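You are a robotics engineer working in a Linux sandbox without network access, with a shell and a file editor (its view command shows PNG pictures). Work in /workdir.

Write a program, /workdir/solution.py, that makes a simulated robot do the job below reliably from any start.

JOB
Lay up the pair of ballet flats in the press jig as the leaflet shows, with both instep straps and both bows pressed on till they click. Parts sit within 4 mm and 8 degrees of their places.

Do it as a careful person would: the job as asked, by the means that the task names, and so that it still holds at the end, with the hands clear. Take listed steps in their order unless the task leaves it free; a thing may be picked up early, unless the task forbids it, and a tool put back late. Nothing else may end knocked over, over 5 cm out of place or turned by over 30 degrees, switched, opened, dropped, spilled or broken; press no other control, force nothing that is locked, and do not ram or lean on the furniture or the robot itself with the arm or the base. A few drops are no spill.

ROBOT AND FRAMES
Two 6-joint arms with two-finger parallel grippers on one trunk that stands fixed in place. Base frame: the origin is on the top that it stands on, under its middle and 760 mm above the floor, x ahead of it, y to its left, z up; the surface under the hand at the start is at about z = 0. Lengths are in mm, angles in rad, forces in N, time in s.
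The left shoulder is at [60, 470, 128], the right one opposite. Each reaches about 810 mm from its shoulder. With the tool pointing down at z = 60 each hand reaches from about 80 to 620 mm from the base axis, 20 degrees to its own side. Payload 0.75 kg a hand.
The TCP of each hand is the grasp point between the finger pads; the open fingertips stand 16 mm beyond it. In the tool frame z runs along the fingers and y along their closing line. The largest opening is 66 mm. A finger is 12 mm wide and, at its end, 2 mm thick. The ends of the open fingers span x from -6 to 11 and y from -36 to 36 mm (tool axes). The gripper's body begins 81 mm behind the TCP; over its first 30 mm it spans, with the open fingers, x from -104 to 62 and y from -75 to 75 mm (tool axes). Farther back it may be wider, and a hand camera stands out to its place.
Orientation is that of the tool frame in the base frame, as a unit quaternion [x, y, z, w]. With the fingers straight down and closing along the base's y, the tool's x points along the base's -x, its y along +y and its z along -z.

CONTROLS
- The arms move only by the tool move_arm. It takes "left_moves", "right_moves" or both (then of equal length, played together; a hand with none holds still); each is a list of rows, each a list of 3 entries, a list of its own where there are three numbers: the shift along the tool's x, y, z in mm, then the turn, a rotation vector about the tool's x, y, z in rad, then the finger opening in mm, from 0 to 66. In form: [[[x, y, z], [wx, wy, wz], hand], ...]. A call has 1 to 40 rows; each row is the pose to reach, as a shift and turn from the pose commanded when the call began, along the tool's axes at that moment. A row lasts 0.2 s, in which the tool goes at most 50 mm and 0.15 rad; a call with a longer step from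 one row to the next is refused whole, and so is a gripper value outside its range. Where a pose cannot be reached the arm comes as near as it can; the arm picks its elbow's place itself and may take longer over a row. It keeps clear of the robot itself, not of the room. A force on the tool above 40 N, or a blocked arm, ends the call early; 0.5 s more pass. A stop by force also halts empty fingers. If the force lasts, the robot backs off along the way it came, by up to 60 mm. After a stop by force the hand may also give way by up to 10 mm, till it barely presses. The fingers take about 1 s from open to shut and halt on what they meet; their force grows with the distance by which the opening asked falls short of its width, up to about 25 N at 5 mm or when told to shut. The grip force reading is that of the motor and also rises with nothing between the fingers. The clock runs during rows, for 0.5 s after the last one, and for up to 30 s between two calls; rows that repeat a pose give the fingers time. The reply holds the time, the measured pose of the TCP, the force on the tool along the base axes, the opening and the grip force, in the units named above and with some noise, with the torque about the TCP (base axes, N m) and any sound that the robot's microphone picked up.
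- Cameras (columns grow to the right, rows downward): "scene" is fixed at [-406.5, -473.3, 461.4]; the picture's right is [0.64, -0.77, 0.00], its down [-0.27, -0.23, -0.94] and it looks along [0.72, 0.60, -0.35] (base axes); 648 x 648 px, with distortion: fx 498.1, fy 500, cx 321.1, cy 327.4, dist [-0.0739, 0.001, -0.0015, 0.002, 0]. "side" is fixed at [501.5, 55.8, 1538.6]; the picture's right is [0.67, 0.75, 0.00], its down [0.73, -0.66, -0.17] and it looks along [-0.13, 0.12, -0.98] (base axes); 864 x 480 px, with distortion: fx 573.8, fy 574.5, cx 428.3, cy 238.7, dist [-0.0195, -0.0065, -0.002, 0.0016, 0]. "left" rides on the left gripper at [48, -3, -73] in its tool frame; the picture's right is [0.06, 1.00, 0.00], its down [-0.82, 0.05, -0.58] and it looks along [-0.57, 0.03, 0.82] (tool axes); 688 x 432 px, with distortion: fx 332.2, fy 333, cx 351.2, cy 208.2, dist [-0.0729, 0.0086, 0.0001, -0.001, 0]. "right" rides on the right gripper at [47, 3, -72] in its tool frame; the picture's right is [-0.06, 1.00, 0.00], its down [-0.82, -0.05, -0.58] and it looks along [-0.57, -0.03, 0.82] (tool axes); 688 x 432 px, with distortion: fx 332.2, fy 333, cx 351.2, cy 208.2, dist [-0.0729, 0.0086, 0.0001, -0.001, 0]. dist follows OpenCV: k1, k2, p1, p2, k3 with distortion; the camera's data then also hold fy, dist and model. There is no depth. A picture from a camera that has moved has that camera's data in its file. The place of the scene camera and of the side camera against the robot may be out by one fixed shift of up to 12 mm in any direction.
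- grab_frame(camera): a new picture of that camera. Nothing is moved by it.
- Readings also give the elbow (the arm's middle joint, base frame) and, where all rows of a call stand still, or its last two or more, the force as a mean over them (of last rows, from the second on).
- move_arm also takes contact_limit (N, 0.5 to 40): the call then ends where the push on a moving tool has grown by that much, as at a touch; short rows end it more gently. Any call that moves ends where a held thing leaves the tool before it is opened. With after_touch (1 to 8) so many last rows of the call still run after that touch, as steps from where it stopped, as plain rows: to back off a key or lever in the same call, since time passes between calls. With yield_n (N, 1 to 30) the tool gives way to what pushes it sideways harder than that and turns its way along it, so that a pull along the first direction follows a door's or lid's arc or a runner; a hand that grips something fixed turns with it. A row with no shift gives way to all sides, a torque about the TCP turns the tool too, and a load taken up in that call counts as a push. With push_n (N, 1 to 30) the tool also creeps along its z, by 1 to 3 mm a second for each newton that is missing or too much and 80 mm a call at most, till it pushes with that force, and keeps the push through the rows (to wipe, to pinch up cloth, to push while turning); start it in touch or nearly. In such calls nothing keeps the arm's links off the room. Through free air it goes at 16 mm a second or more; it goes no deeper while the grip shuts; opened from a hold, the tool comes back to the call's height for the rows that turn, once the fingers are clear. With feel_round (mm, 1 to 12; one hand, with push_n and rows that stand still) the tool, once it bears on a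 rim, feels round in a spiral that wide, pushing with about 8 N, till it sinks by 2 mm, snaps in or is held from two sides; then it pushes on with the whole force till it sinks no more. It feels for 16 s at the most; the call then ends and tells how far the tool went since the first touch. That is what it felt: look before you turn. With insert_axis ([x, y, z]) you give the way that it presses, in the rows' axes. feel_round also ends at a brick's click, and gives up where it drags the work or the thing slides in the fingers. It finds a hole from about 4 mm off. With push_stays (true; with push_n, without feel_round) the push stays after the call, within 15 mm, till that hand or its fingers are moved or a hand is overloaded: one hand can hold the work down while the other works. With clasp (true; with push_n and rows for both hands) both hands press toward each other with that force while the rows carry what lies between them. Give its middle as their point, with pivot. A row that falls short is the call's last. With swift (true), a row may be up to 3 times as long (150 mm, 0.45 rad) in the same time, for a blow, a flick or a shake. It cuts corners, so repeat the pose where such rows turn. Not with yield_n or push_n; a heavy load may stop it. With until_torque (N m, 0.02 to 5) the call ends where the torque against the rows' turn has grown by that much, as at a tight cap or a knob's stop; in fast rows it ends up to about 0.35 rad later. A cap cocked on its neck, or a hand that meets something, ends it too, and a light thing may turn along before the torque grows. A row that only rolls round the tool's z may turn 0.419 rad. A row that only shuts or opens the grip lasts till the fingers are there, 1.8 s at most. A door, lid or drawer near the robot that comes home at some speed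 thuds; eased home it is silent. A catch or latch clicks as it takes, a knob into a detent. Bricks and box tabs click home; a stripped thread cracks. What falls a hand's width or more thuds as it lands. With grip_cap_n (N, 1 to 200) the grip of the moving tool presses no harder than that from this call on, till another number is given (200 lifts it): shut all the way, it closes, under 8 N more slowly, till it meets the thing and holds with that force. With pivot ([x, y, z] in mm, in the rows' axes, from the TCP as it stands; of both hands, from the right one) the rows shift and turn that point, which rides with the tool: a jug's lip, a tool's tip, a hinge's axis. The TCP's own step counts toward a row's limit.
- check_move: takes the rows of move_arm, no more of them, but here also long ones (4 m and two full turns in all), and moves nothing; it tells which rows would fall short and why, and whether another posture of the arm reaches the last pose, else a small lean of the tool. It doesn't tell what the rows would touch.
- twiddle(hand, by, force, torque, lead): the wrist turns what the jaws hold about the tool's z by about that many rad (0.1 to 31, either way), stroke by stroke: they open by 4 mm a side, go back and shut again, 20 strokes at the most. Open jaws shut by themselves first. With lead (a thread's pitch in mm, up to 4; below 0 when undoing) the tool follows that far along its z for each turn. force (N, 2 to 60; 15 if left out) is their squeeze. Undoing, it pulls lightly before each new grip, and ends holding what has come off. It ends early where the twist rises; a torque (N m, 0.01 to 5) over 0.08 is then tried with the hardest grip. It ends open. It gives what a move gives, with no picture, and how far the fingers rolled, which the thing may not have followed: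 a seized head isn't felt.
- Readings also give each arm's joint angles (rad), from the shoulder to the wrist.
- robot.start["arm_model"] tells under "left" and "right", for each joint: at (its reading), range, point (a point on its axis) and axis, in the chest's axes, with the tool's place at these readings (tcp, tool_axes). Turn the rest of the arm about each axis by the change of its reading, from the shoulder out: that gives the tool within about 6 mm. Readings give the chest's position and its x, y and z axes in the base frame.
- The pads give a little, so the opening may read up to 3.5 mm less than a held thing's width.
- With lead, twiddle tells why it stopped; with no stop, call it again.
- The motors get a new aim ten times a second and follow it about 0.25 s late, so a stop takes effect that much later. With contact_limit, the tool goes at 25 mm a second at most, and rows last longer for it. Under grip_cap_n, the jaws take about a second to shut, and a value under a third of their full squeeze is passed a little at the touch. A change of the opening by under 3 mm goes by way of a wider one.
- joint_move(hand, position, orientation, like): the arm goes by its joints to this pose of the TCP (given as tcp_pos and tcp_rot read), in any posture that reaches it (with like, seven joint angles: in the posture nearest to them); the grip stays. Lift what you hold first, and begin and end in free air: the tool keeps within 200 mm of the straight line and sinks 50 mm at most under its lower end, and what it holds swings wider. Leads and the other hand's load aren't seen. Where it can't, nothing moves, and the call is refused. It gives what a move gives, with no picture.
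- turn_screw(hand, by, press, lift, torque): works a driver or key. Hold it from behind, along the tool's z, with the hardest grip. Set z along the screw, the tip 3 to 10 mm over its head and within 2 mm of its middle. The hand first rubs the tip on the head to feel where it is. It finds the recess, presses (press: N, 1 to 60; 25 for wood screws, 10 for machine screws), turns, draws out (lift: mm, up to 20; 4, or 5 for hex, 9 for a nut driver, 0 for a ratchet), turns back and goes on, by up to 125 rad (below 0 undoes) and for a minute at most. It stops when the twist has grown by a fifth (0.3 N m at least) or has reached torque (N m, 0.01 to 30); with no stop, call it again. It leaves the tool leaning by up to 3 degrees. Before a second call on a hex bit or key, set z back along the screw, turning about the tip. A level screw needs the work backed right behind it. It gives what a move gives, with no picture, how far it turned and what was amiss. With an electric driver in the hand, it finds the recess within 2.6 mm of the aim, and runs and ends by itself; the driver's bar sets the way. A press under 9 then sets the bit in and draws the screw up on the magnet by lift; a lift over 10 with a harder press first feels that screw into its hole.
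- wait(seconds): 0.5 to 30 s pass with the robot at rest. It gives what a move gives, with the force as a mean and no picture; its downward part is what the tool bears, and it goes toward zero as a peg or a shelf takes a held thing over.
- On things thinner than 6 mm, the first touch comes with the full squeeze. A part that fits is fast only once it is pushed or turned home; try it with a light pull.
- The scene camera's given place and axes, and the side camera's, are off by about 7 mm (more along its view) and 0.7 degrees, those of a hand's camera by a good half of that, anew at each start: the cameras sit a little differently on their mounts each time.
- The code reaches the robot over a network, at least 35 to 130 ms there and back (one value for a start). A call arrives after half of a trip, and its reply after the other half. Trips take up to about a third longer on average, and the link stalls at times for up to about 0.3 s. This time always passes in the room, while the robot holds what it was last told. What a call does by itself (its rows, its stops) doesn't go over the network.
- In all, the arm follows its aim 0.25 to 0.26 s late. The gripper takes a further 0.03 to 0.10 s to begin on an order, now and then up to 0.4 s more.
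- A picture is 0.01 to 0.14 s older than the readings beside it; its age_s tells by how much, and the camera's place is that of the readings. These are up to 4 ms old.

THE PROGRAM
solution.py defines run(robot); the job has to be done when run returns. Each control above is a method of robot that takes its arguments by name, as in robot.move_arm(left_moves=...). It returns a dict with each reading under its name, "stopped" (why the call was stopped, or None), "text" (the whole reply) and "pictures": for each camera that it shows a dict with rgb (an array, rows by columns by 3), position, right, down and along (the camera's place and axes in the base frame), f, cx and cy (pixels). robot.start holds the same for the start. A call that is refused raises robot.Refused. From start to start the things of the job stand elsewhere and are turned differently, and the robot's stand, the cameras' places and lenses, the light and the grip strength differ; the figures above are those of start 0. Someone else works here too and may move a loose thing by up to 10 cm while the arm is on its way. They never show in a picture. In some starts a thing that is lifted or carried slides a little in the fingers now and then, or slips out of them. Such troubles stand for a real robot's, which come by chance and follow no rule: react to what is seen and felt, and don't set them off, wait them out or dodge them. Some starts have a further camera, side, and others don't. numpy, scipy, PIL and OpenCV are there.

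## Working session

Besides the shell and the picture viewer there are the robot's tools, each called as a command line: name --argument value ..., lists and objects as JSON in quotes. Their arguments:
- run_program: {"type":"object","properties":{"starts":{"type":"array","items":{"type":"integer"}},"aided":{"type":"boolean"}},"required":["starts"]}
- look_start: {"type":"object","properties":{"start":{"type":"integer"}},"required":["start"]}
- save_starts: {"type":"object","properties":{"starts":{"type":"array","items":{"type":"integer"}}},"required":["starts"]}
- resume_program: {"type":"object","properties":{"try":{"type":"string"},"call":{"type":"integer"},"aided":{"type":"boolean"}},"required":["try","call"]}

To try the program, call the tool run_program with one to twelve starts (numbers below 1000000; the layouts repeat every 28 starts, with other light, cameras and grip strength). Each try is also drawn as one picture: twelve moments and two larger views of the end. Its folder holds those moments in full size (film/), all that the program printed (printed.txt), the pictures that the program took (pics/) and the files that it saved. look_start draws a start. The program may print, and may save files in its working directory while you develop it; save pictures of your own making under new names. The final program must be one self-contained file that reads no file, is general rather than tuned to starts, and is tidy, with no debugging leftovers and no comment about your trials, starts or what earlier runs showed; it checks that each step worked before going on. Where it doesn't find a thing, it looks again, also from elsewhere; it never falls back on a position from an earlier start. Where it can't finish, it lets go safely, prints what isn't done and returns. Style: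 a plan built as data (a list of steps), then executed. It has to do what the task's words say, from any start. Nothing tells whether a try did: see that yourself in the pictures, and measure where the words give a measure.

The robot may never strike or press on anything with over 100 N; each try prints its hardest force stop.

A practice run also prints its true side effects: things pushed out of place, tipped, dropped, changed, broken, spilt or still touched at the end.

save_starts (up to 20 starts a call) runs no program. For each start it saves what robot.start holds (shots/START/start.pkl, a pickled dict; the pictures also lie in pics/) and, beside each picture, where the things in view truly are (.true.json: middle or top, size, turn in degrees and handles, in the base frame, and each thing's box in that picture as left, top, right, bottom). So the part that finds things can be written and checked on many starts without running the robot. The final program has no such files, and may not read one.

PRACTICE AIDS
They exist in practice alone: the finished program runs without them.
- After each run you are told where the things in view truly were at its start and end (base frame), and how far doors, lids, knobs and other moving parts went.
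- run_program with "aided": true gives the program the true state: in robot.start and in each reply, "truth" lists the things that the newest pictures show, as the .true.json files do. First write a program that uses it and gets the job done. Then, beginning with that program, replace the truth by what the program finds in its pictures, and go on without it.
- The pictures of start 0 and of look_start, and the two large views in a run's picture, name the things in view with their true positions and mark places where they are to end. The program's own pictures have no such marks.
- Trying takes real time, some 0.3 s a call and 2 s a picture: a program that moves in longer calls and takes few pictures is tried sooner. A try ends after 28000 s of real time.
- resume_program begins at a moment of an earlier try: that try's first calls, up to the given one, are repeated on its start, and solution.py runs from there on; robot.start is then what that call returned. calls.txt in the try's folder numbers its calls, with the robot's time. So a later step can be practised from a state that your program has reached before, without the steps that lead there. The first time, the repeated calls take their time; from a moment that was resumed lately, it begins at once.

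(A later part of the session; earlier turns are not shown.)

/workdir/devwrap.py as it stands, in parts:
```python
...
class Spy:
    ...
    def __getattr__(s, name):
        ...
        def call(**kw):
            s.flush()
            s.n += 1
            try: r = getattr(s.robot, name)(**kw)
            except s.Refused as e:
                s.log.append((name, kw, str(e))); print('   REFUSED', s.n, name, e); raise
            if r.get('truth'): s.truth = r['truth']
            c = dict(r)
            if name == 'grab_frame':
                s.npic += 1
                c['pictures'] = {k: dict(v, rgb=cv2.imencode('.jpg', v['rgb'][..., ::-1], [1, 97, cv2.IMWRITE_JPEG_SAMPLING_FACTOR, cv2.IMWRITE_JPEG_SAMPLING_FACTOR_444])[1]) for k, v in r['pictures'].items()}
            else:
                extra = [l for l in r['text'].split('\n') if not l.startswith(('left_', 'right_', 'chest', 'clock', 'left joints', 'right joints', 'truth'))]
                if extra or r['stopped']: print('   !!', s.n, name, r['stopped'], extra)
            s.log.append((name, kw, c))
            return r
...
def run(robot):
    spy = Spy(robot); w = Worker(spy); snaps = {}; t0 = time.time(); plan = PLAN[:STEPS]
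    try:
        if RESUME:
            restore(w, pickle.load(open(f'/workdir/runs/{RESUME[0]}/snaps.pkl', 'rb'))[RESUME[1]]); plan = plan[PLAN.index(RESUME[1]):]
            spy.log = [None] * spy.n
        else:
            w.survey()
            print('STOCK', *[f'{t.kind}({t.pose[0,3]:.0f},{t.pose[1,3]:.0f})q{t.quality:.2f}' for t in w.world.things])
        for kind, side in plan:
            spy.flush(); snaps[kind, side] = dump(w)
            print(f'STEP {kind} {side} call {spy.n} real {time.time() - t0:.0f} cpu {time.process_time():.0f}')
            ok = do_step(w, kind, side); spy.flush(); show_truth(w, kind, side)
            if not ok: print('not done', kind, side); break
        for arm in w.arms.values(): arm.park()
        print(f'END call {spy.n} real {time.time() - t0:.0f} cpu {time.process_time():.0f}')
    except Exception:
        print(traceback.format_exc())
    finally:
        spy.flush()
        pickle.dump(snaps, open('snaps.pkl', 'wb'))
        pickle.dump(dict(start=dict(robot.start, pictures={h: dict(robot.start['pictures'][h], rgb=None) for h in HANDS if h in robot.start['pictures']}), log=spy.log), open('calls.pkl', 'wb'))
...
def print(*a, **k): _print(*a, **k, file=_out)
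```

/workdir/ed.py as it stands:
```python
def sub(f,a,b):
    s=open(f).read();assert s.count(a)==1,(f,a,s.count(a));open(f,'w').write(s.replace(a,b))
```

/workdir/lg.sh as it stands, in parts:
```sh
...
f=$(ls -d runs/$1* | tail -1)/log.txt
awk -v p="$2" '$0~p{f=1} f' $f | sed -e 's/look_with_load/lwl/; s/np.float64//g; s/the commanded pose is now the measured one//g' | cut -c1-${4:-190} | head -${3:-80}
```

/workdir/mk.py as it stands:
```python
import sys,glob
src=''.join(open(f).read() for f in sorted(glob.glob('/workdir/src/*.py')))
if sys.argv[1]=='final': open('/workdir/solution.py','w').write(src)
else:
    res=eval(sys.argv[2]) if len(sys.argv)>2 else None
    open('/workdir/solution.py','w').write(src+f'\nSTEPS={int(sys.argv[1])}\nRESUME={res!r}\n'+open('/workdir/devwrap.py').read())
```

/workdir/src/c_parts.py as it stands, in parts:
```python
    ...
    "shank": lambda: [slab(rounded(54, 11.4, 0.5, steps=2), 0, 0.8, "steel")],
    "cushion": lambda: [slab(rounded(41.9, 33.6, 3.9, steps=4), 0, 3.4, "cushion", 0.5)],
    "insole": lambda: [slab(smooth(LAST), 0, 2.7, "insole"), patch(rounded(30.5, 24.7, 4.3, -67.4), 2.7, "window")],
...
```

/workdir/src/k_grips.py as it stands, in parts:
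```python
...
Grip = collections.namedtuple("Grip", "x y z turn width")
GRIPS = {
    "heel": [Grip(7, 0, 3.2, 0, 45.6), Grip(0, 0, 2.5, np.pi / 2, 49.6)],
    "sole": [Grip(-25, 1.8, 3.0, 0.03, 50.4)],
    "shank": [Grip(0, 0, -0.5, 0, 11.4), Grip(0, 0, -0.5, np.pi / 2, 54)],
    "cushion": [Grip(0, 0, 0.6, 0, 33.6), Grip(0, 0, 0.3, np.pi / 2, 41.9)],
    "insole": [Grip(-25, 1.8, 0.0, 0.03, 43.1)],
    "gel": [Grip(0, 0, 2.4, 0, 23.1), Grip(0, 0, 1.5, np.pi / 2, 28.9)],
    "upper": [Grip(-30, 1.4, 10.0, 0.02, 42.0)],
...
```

View /workdir/v/leaf.png

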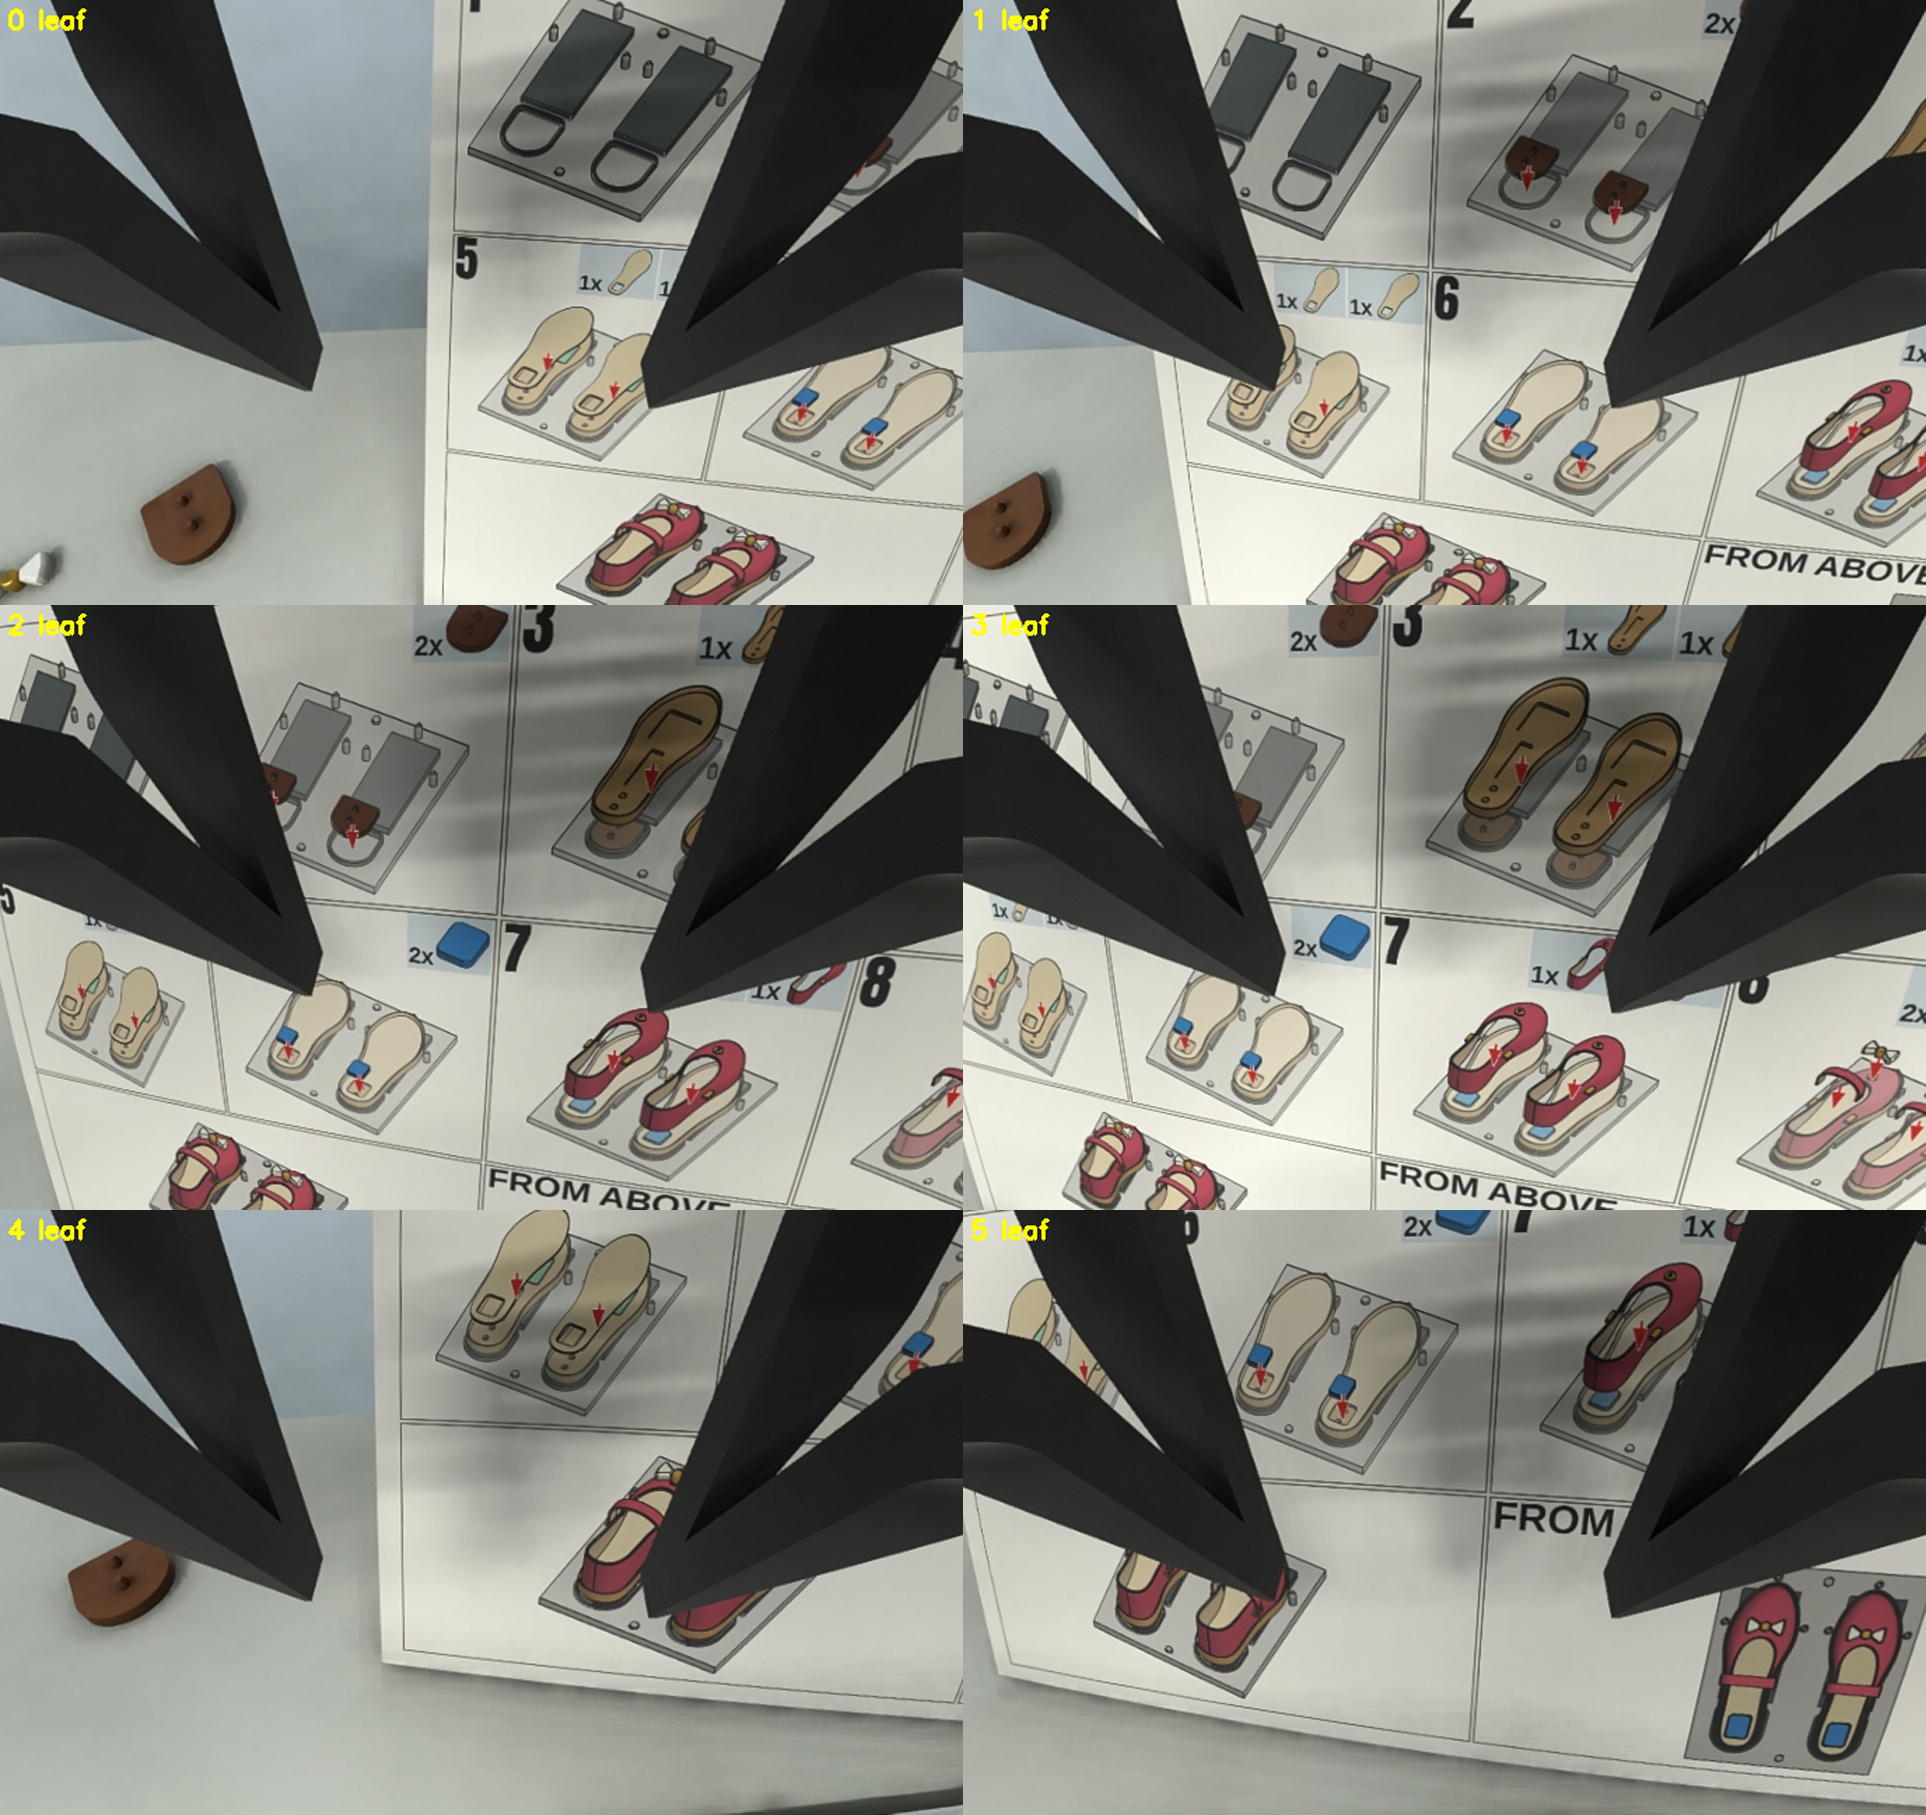

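View /workdir/start0/pics/000_scene.png

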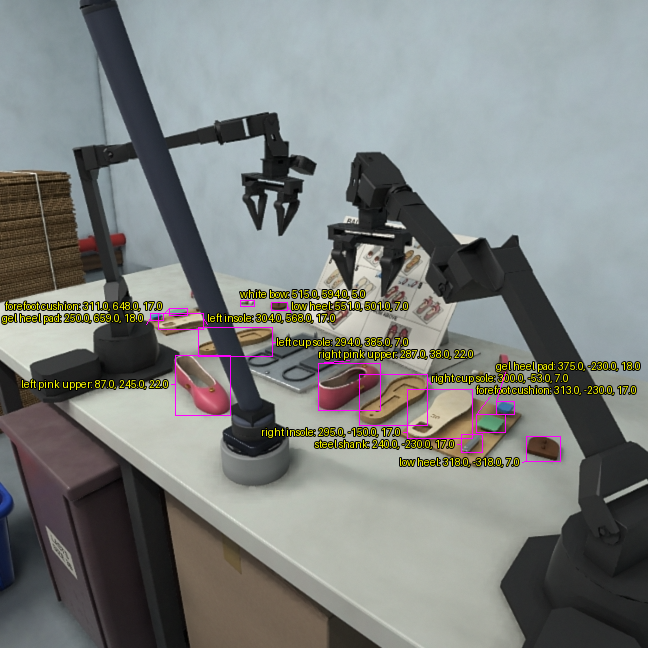

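```bash
cd /workdir; cat > e.py <<'E'
from ed import sub
sub('devwrap.py',"'right joints', 'truth'))]","'right joints', 'truth', 'stops so far'))]")
sub('devwrap.py',"if not ok: print('not done', kind, side); break","if not ok:\n                print('not done', kind, side)\n                if kind in ('sole', 'upper'): break")
f='src/k_grips.py'
sub(f,'Grip(7, 0, 3.2, 0, 45.6), Grip(0, 0, 2.5,','Grip(7, 0, 1.8, 0, 45.6), Grip(0, 0, 1.0,')
sub(f,'[Grip(0, 0, -0.5, 0, 11.4), Grip(0, 0, -0.5,','[Grip(0, 0, -1.5, 0, 11.4), Grip(0, 0, -2,')
sub(f,'[Grip(0, 0, 0.6, 0, 33.6), Grip(0, 0, 0.3,','[Grip(0, 0, -1.6, 0, 33.6), Grip(0, 0, -2,')
sub(f,'Grip(-25, 1.8, 0.0, 0.03, 43.1)','Grip(-25, 1.8, -2.2, 0.03, 43.1)')
sub(f,'[Grip(0, 0, 2.4, 0, 23.1), Grip(0, 0, 1.5,','[Grip(0, 0, 0.3, 0, 23.1), Grip(0, 0, 0,')
sub('src/c_parts.py','0, 3.4, "cushion"','0, 3.9, "cushion"')
E
python3 e.py; python3 mk.py 18; grep -n "TRUE\|STOCK" runs/011_start32/log.txt | cut -c1-400
```

```text
5:STOCK insole(303,348)q0.98 upper(309,-167)q0.82 sole(307,251)q0.83 sole(210,-254)q0.84 jig(328,-3)q0.79 insole(303,-373)q0.97 upper(149,46)q0.72 tray(308,385)q0.00 tray(306,-410)q0.00 leaflet(501,72)q0.85 heel(329,160)q0.96 heel(545,-340)q0.99 strap(501,-178)q0.92 strap(544,449)q0.93 bow(544,370)q0.76 bow(546,-410)q0.77 cushion(318,-453)q0.97 cushion(295,428)q0.98 gel(233,428)q0.98 gel(380,-455)
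28:   TRUE heel [249.0, 52.0, 17.0] yaw -90.0 tilt 0 [10.0, 24.0] est [254.7  49.6  10.4] -0.4 0.5
47:   TRUE heel [249.0, -52.0, 17.0] yaw -90.0 tilt 0 [10.0, 24.0] est [254.3 -54.5  10.4] -0.5 0.9
68:   TRUE sole [319.0, 52.0, 25.0] yaw -90.0 tilt 0 [18.0, 32.0] est [324.5  49.3  17.9] -0.4 0.1
106:   TRUE sole [319.0, -52.0, 25.0] yaw -90.0 tilt 0 [18.0, 32.0] est [324.8 -54.2  17.9] -0.6 0.4
128:   TRUE shank [300.0, 52.0, 23.0] yaw -90.0 tilt 0 [21.0, 25.0] est [306.1  49.6  21.2] -0.4 0.3
148:   TRUE shank [300.0, -52.0, 23.0] yaw -90.0 tilt 0 [21.0, 25.0] est [305.5 -54.1  21.3] -0.5 0.8
```

run_program --starts '[32,29,30,31]' --aided true

```text
start 32: the program ran to its end; ended at 1086 s after 1066 calls; force stops 0; side effects: none; picture: runs/013_start32/film.png
truly, at the start (base frame, mm): low heel middle [322.0, 163.0, 7.0], turned 146.0 degrees; left cup sole middle [300.0, 254.0, 7.0], turned -88.0 degrees; steel shank middle [360.0, 430.0, 17.0], turned -90.0 degrees; forefoot cushion middle [287.0, 430.0, 17.0], turned -90.0 degrees; left insole middle [295.0, 350.0, 17.0], turned -90.0 degrees; gel heel pad middle [225.0, 430.0, 18.0], turned -90.0 degrees; left pink upper middle [142.0, 47.0, 22.0], turned -152.0 degrees; low heel middle [541.0, -336.0, 7.0], turned -38.0 degrees; right cup sole middle [205.0, -252.0, 7.0], turned -91.0 degrees; steel shank middle [241.0, -447.0, 17.0], turned -92.0 degrees; forefoot cushion middle [314.0, -450.0, 17.0], turned -92.0 degrees; right insole middle [299.0, -370.0, 17.0], turned -92.0 degrees; gel heel pad middle [376.0, -452.0, 18.0], turned -92.0 degrees; right pink upper middle [305.0, -164.0, 22.0], turned -94.0 degrees; instep strap middle [537.0, 453.0, 15.0], turned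 -65.0 degrees; white bow middle [537.0, 374.0, 5.0], turned -69.0 degrees
truly, at the end (base frame, mm): low heel middle [248.0, 52.0, 17.0], turned -89.0 degrees; left cup sole middle [319.0, 53.0, 25.0], turned -89.0 degrees; steel shank middle [300.0, 52.0, 23.0], turned -89.0 degrees; left insole middle [319.0, 53.0, 27.0], turned -89.0 degrees; left pink upper middle [318.0, 53.0, 50.0], turned -88.0 degrees; low heel middle [249.0, -53.0, 17.0], turned -90.0 degrees; right cup sole middle [320.0, -53.0, 25.0], turned -90.0 degrees; steel shank middle [302.0, -54.0, 23.0], turned -90.0 degrees; forefoot cushion middle [362.0, -54.0, 23.0], turned -90.0 degrees; right insole middle [320.0, -53.0, 27.0], turned -90.0 degrees; gel heel pad middle [253.0, -54.0, 28.0], turned -90.0 degrees; right pink upper middle [320.0, -54.0, 50.0], turned -90.0 degrees; instep strap middle [302.0, 50.0, 64.0], turned 97.0 degrees; white bow middle [476.0, -19.0, 5.0], turned -4.0 degrees; instep strap middle [308.0, -55.0, 63.0], turned 89.0 degrees; white bow middle [371.0, -52.0, 64.0], turned -89.0 degrees

start 29: the program ran to its end; ended at 814 s after 796 calls; force stops 0; side effects: none; picture: runs/013_start29/film.png
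truly, at the start (base frame, mm): low heel middle [488.0, 410.0, 7.0], turned -49.0 degrees; left cup sole middle [300.0, 352.0, 7.0], turned -92.0 degrees; steel shank middle [378.0, 525.0, 17.0], turned -87.0 degrees; forefoot cushion middle [305.0, 521.0, 17.0], turned -87.0 degrees; left insole middle [316.0, 442.0, 17.0], turned -87.0 degrees; gel heel pad middle [243.0, 519.0, 18.0], turned -87.0 degrees; left pink upper middle [289.0, 254.0, 22.0], turned -84.0 degrees; low heel middle [149.0, -142.0, 7.0], turned -14.0 degrees; right cup sole middle [307.0, -154.0, 7.0], turned -92.0 degrees; steel shank middle [259.0, -331.0, 17.0], turned -95.0 degrees; forefoot cushion middle [332.0, -337.0, 17.0], turned -95.0 degrees; right insole middle [321.0, -256.0, 17.0], turned -95.0 degrees; gel heel pad middle [393.0, -343.0, 18.0], turned -95.0 degrees; right pink upper middle [303.0, -68.0, 22.0], turned -92.0 degrees; instep strap middle [390.0, 604.0, 15.0], turned 64.0 degrees; white bow middle [457.0, 561.0, 5.0], turned -133.0 degrees
truly, at the end (base frame, mm): low heel middle [248.0, 152.0, 17.0], turned -90.0 degrees; left cup sole middle [319.0, 153.0, 25.0], turned -90.0 degrees; steel shank middle [301.0, 153.0, 23.0], turned -89.0 degrees; forefoot cushion middle [361.0, 154.0, 23.0], turned -90.0 degrees; left insole middle [319.0, 153.0, 27.0], turned -90.0 degrees; gel heel pad middle [252.0, 152.0, 28.0], turned -90.0 degrees; left pink upper middle [319.0, 154.0, 50.0], turned -90.0 degrees; low heel middle [249.0, 48.0, 17.0], turned -90.0 degrees; right cup sole middle [321.0, 48.0, 25.0], turned -89.0 degrees; steel shank middle [301.0, 49.0, 23.0], turned -89.0 degrees; forefoot cushion middle [362.0, 50.0, 23.0], turned -89.0 degrees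; right insole middle [321.0, 48.0, 27.0], turned -89.0 degrees; gel heel pad middle [254.0, 47.0, 28.0], turned -91.0 degrees; right pink upper middle [322.0, 48.0, 50.0], turned -89.0 degrees; instep strap middle [307.0, 155.0, 62.0], turned 90.0 degrees; white bow middle [370.0, 152.0, 66.0], turned -90.0 degrees

start 30: the program ran to its end; ended at 581 s after 602 calls; force stops 0; side effects: none; picture: runs/013_start30/film.png
truly, at the start (base frame, mm): low heel middle [322.0, 533.0, 7.0], turned 42.0 degrees; left cup sole middle [321.0, 182.0, 7.0], turned -132.0 degrees; steel shank middle [362.0, 407.0, 17.0], turned -93.0 degrees; forefoot cushion middle [289.0, 411.0, 17.0], turned -93.0 degrees; left insole middle [292.0, 331.0, 17.0], turned -93.0 degrees; gel heel pad middle [227.0, 415.0, 18.0], turned -93.0 degrees; left pink upper middle [103.0, 188.0, 22.0], turned 4.0 degrees; low heel middle [389.0, -185.0, 7.0], turned 93.0 degrees; right cup sole middle [211.0, -248.0, 7.0], turned -74.0 degrees; steel shank middle [226.0, -476.0, 17.0], turned -92.0 degrees; forefoot cushion middle [299.0, -478.0, 17.0], turned -92.0 degrees; right insole middle [283.0, -397.0, 17.0], turned -92.0 degrees; gel heel pad middle [361.0, -479.0, 18.0], turned -92.0 degrees; right pink upper middle [97.0, -37.0, 22.0], turned -4.0 degrees; instep strap middle [544.0, 347.0, 15.0], turned 31.0 degrees; white bow middle [466.0, 322.0, 5.0], turned -116.0 degrees
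truly, at the end (base frame, mm): low heel middle [248.0, 52.0, 17.0], turned -90.0 degrees; left cup sole middle [319.0, 53.0, 25.0], turned -90.0 degrees; steel shank middle [300.0, 53.0, 23.0], turned -89.0 degrees; forefoot cushion middle [361.0, 53.0, 23.0], turned -90.0 degrees; left insole middle [319.0, 53.0, 27.0], turned -90.0 degrees; gel heel pad middle [251.0, 54.0, 28.0], turned -89.0 degrees; left pink upper middle [301.0, 53.0, 54.0], turned -92.0 degrees; low heel middle [248.0, -52.0, 17.0], turned -89.0 degrees; right cup sole middle [319.0, -51.0, 25.0], turned -90.0 degrees; steel shank middle [300.0, -51.0, 23.0], turned -89.0 degrees; forefoot cushion middle [360.0, -52.0, 23.0], turned -90.0 degrees; right insole middle [319.0, -51.0, 27.0], turned -90.0 degrees; gel heel pad middle [252.0, -52.0, 28.0], turned -88.0 degrees; right pink upper middle [97.0, -37.0, 22.0], turned -4.0 degrees; instep strap middle [544.0, 347.0, 15.0], turned 31.0 degrees; white bow middle [466.0, 322.0, 5.0], turned -116.0 degrees

start 31: the program ran to its end; ended at 295 s after 285 calls; force stops 0; side effects: none; picture: runs/013_start31/film.png
truly, at the start (base frame, mm): low heel middle [477.0, 513.0, 7.0], turned 29.0 degrees; left cup sole middle [300.0, 439.0, 7.0], turned -83.0 degrees; steel shank middle [387.0, 666.0, 17.0], turned -92.0 degrees; forefoot cushion middle [315.0, 669.0, 17.0], turned -92.0 degrees; left insole middle [319.0, 588.0, 17.0], turned -92.0 degrees; gel heel pad middle [253.0, 671.0, 18.0], turned -92.0 degrees; left pink upper middle [236.0, 342.0, 22.0], turned -89.0 degrees; low heel middle [122.0, -206.0, 7.0], turned 89.0 degrees; right cup sole middle [300.0, -53.0, 7.0], turned -89.0 degrees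; steel shank middle [233.0, -229.0, 17.0], turned -92.0 degrees; forefoot cushion middle [306.0, -231.0, 17.0], turned -92.0 degrees; right insole middle [291.0, -150.0, 17.0], turned -92.0 degrees; gel heel pad middle [368.0, -233.0, 18.0], turned -92.0 degrees; right pink upper middle [303.0, 32.0, 22.0], turned -92.0 degrees; instep strap middle [161.0, 612.0, 15.0], turned 178.0 degrees; white bow middle [455.0, 637.0, 5.0], turned -98.0 degrees
truly, at the end (base frame, mm): low heel middle [248.0, 252.0, 17.0], turned -89.0 degrees; left cup sole middle [319.0, 251.0, 25.0], turned -90.0 degrees; steel shank middle [387.0, 666.0, 17.0], turned -92.0 degrees; forefoot cushion middle [315.0, 669.0, 17.0], turned -92.0 degrees; left insole middle [319.0, 588.0, 17.0], turned -92.0 degrees; gel heel pad middle [253.0, 671.0, 18.0], turned -92.0 degrees; left pink upper middle [236.0, 342.0, 22.0], turned -89.0 degrees; low heel middle [249.0, 148.0, 18.0], turned -90.0 degrees; right cup sole middle [298.0, -48.0, 7.0], turned -89.0 degrees; steel shank middle [233.0, -229.0, 17.0], turned -92.0 degrees; forefoot cushion middle [306.0, -231.0, 17.0], turned -92.0 degrees; right insole middle [291.0, -150.0, 17.0], turned -92.0 degrees; gel heel pad middle [368.0, -233.0, 18.0], turned -92.0 degrees; right pink upper middle [303.0, 32.0, 22.0], turned -92.0 degrees; instep strap middle [161.0, 612.0, 15.0], turned 178.0 degrees; white bow middle [455.0, 637.0, 5.0], turned -98.0 degrees
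```

```bash
cd /workdir; for s in 29 30 31 32; do echo == $s; grep -v "^     c\|^   pic\|^STOCK" runs/013_start$s/log.txt | sed -e 's/np.float64//g; s/the commanded pose is now the measured one//g' | grep -v "^STEP\|TRUE" | cut -c1-170; done
```

```text
== 29
laid heel 1 True ((1.153060769138449), (0.9423246679885309)) [ 0.99  0.33  0.54  0.02  0.   -0.  ]
laid heel -1 True ((1.0375252312449368), (1.6276574366419003)) [-0.61  0.09  0.18  0.02 -0.04  0.  ]
laid sole 1 True ((1.2383472199714638), (0.8403212083180696)) [ 0.48 -0.28 -0.09  0.    0.01 -0.01]
laid sole -1 True ((0.3752543856177941), (0.5171602702883078)) [ 0.23  0.08 -0.05 -0.01  0.    0.  ]
laid shank 1 False ((0.5345668792572962), (0.042184789208499426)) [-0.49  0.12  0.03 -0.    0.   -0.  ]
laid shank -1 False ((0.8613721106506038), (0.0014459363569003236)) [-0.1  -0.74 -0.06 -0.01  0.    0.  ]
laid cushion 1 True ((0.4949954912420171), (-0.05906919997912276)) [ 0.43  0.22 -0.12  0.    0.   -0.  ]
laid cushion -1 True ((1.1412672601955869), (0.8343418952658122)) [ 0.15  1.06  0.6   0.01 -0.    0.  ]
laid insole 1 True ((1.9190691296118982), (0.3642058863102069)) [ 0.36 -0.37  0.17 -0.    0.    0.01]
laid insole -1 True ((0.5038053013566104), (1.080830136315004)) [-0.15  0.26  0.41  0.01  0.    0.  ]
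laid gel 1 True ((0.6409774126141218), (0.3425348160268761)) [ 0.14 -0.62  0.12  0.   -0.02  0.  ]
laid gel -1 True ((0.9347260751988672), (0.3684971272962393)) [ 0.11 -0.85  0.19  0.01 -0.01  0.  ]
laid upper 1 True ((0.8907713211310019), (0.2704737141685981)) [ 0.46  0.21  0.05 -0.01  0.   -0.  ]
laid upper -1 True ((0.9313514343597862), (0.40908944032618966)) [0.67 0.22 0.14 0.   0.   0.  ]
strap: the strap does not show in the fingers
strap: the strap does not show in the fingers
   !! 627 joint_move None ['heard: snap']
click False
laid strap 1 True ((0.7962238045101164), (0.5055751467163818)) [-0.41 -0.29  0.4   0.   -0.   -0.01]
   !! 673 joint_move None ['heard: snap']
click False
laid strap -1 True ((0.9440903180964022), (0.5678112911668739)) [ 0.71  0.12  0.39  0.01 -0.    0.01]
   !! 713 joint_move None ['heard: snap']
   !! 721 joint_move None ['heard: pop']
click False
laid bow 1 True ((1.3147865835571715), (1.1168689715891744)) [-0.55  1.03  1.05  0.    0.   -0.01]
   !! 772 joint_move None ['heard: snap']
click False
laid bow -1 True ((2.7788012190332596), (2.2456708031303543)) [ 0.03 -1.88  1.59  0.   -0.08  0.05]
END call 796 real 917 cpu 46
== 30
laid heel 1 True ((2.171042944525137), (3.5437067227548233)) [-0.98 -0.1   0.69 -0.03 -0.09 -0.02]
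laid heel -1 True ((1.1187860778750784), (1.287584876279186)) [ 0.91  0.01  0.77 -0.01 -0.02  0.01]
laid sole 1 True ((0.9926014544587136), (0.13826666095563211)) [ 0.15 -0.45 -0.09 -0.    0.   -0.  ]
laid sole -1 True ((0.6348960637533839), (0.6460428689039671)) [ 0.4   0.31 -0.05 -0.01  0.    0.  ]
laid shank 1 False ((0.5876117569389883), (0.03822050062042578)) [-0.21 -0.48  0.    0.    0.    0.  ]
laid shank -1 False ((0.38152416146487494), (0.20071358286929236)) [-0.29  0.21  0.   -0.01  0.01 -0.  ]
laid cushion 1 True ((0.20250977445418128), (-0.15892410037167118)) [-0.05  0.07 -0.27 -0.    0.   -0.  ]
laid cushion -1 True ((0.8648103174032854), (0.3185504054720274)) [ 0.61 -0.6   0.04 -0.   -0.01 -0.  ]
laid insole 1 True ((0.7811886992619127), (0.5366969943116913)) [-0.33  0.47  0.18 -0.01  0.    0.  ]
laid insole -1 True ((0.5373623401514616), (0.5222510452067365)) [0.04 0.13 0.12 0.01 0.   0.  ]
laid gel 1 True ((1.216642172859581), (4.223385977044249)) [-1.04 -0.53  2.95  0.    0.09  0.  ]
laid gel -1 True ((0.391288109481969), (1.3123970426142733)) [-0.09 -0.23  0.81  0.01 -0.02 -0.  ]
upper: the upper does not come to its place
upper: the upper does not show in the fingers
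upper: the upper was not where it had been
not done upper 1
END call 602 real 602 cpu 33
== 31
heel: the heel was not where it had been
laid heel 1 True ((0.5888004626268932), (0.7205962017050724)) [-0.16 -0.35  0.34  0.   -0.01 -0.  ]
heel: the fingers closed to 0 mm on the heel
laid heel -1 True ((1.2137192827353458), (1.352460434514627)) [ 1.12  0.33  0.75  0.   -0.02  0.  ]
laid sole 1 True ((0.7932722222117895), (0.24936155200288324)) [ 0.59 -0.36 -0.12 -0.    0.   -0.  ]
sole: the fingers closed to 0 mm on the sole
sole: the left arm finds no clear way
sole: the sole was not where it had been
not done sole -1
END call 285 real 296 cpu 36
== 32
laid heel 1 True ((0.4696889728651887), (0.7359069024883569)) [ 0.14 -0.43  0.36  0.01 -0.01  0.  ]
laid heel -1 True ((0.6635572735574302), (0.6377799917859803)) [ 0.2  -0.15  0.35  0.01  0.    0.01]
laid sole 1 True ((0.6583329960582703), (0.1268037352227135)) [ 0.18  0.28 -0.06  0.    0.   -0.  ]
laid sole -1 True ((0.9704065302688777), (0.6866552927672368)) [ 0.88 -0.16 -0.05 -0.01  0.   -0.  ]
laid shank 1 False ((0.8470184753267036), (0.1603133535501572)) [-0.03 -0.69  0.06  0.    0.   -0.01]
laid shank -1 False ((1.127216667092686), (0.14041671900234182)) [ 0.96 -0.5   0.04  0.    0.    0.  ]
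laid cushion 1 True ((0.3334831037505858), (-0.31152456909259413)) [ 0.08  0.27 -0.35 -0.    0.   -0.  ]
laid cushion -1 True ((0.172751757651617), (-0.04717802356651965)) [ 0.04 -0.12 -0.19  0.    0.    0.  ]
laid insole 1 True ((0.9974130239855091), (0.8739646345021198)) [ 0.33  0.48  0.17 -0.01  0.   -0.  ]
laid insole -1 True ((1.6294429851432264), (1.155969445957114)) [ 0.66 -0.72  0.37  0.01  0.    0.01]
laid gel 1 True ((0.5876475476720001), (0.3631348676488301)) [ 0.1   0.54  0.24 -0.    0.01 -0.  ]
laid gel -1 True ((0.4413020641722684), (0.20813808261310984)) [ 0.2  -0.32  0.03  0.   -0.01  0.  ]
laid upper 1 True ((1.5788435822970308), (0.37025817438374653)) [ 0.18  1.34 -0.13 -0.   -0.    0.  ]
laid upper -1 True ((1.2883924075223112), (0.09316425873445135)) [ 1.   -0.6   0.01  0.    0.    0.  ]
strap: the strap does not show in the fingers
   REFUSED 663 joint_move it found no way there; nothing moved
   REFUSED 695 joint_move it found no way there; nothing moved
strap: the strap was not where it had been
   REFUSED 716 joint_move it found no way there; nothing moved
   REFUSED 748 joint_move it found no way there; nothing moved
strap: the strap was not where it had been
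not done strap 1
strap: the strap does not show in the fingers
   REFUSED 820 joint_move it found no way there; nothing moved
   REFUSED 852 joint_move it found no way there; nothing moved
strap: the strap was not where it had been
   REFUSED 900 joint_move it found no way there; nothing moved
   REFUSED 932 joint_move it found no way there; nothing moved
strap: the strap was not where it had been
not done strap -1
click False
laid bow 1 False ((4.477378847056041), (0.16583652201731777)) [-3.25 -3.05 -0.03 -0.01  0.01  0.  ]
   !! 1054 joint_move None ['heard: snap']
click False
laid bow -1 True ((1.205562775070149), (0.5865338966965206)) [0.88 0.74 0.4  0.01 0.   0.  ]
END call 1066 real 1152 cpu 63
```

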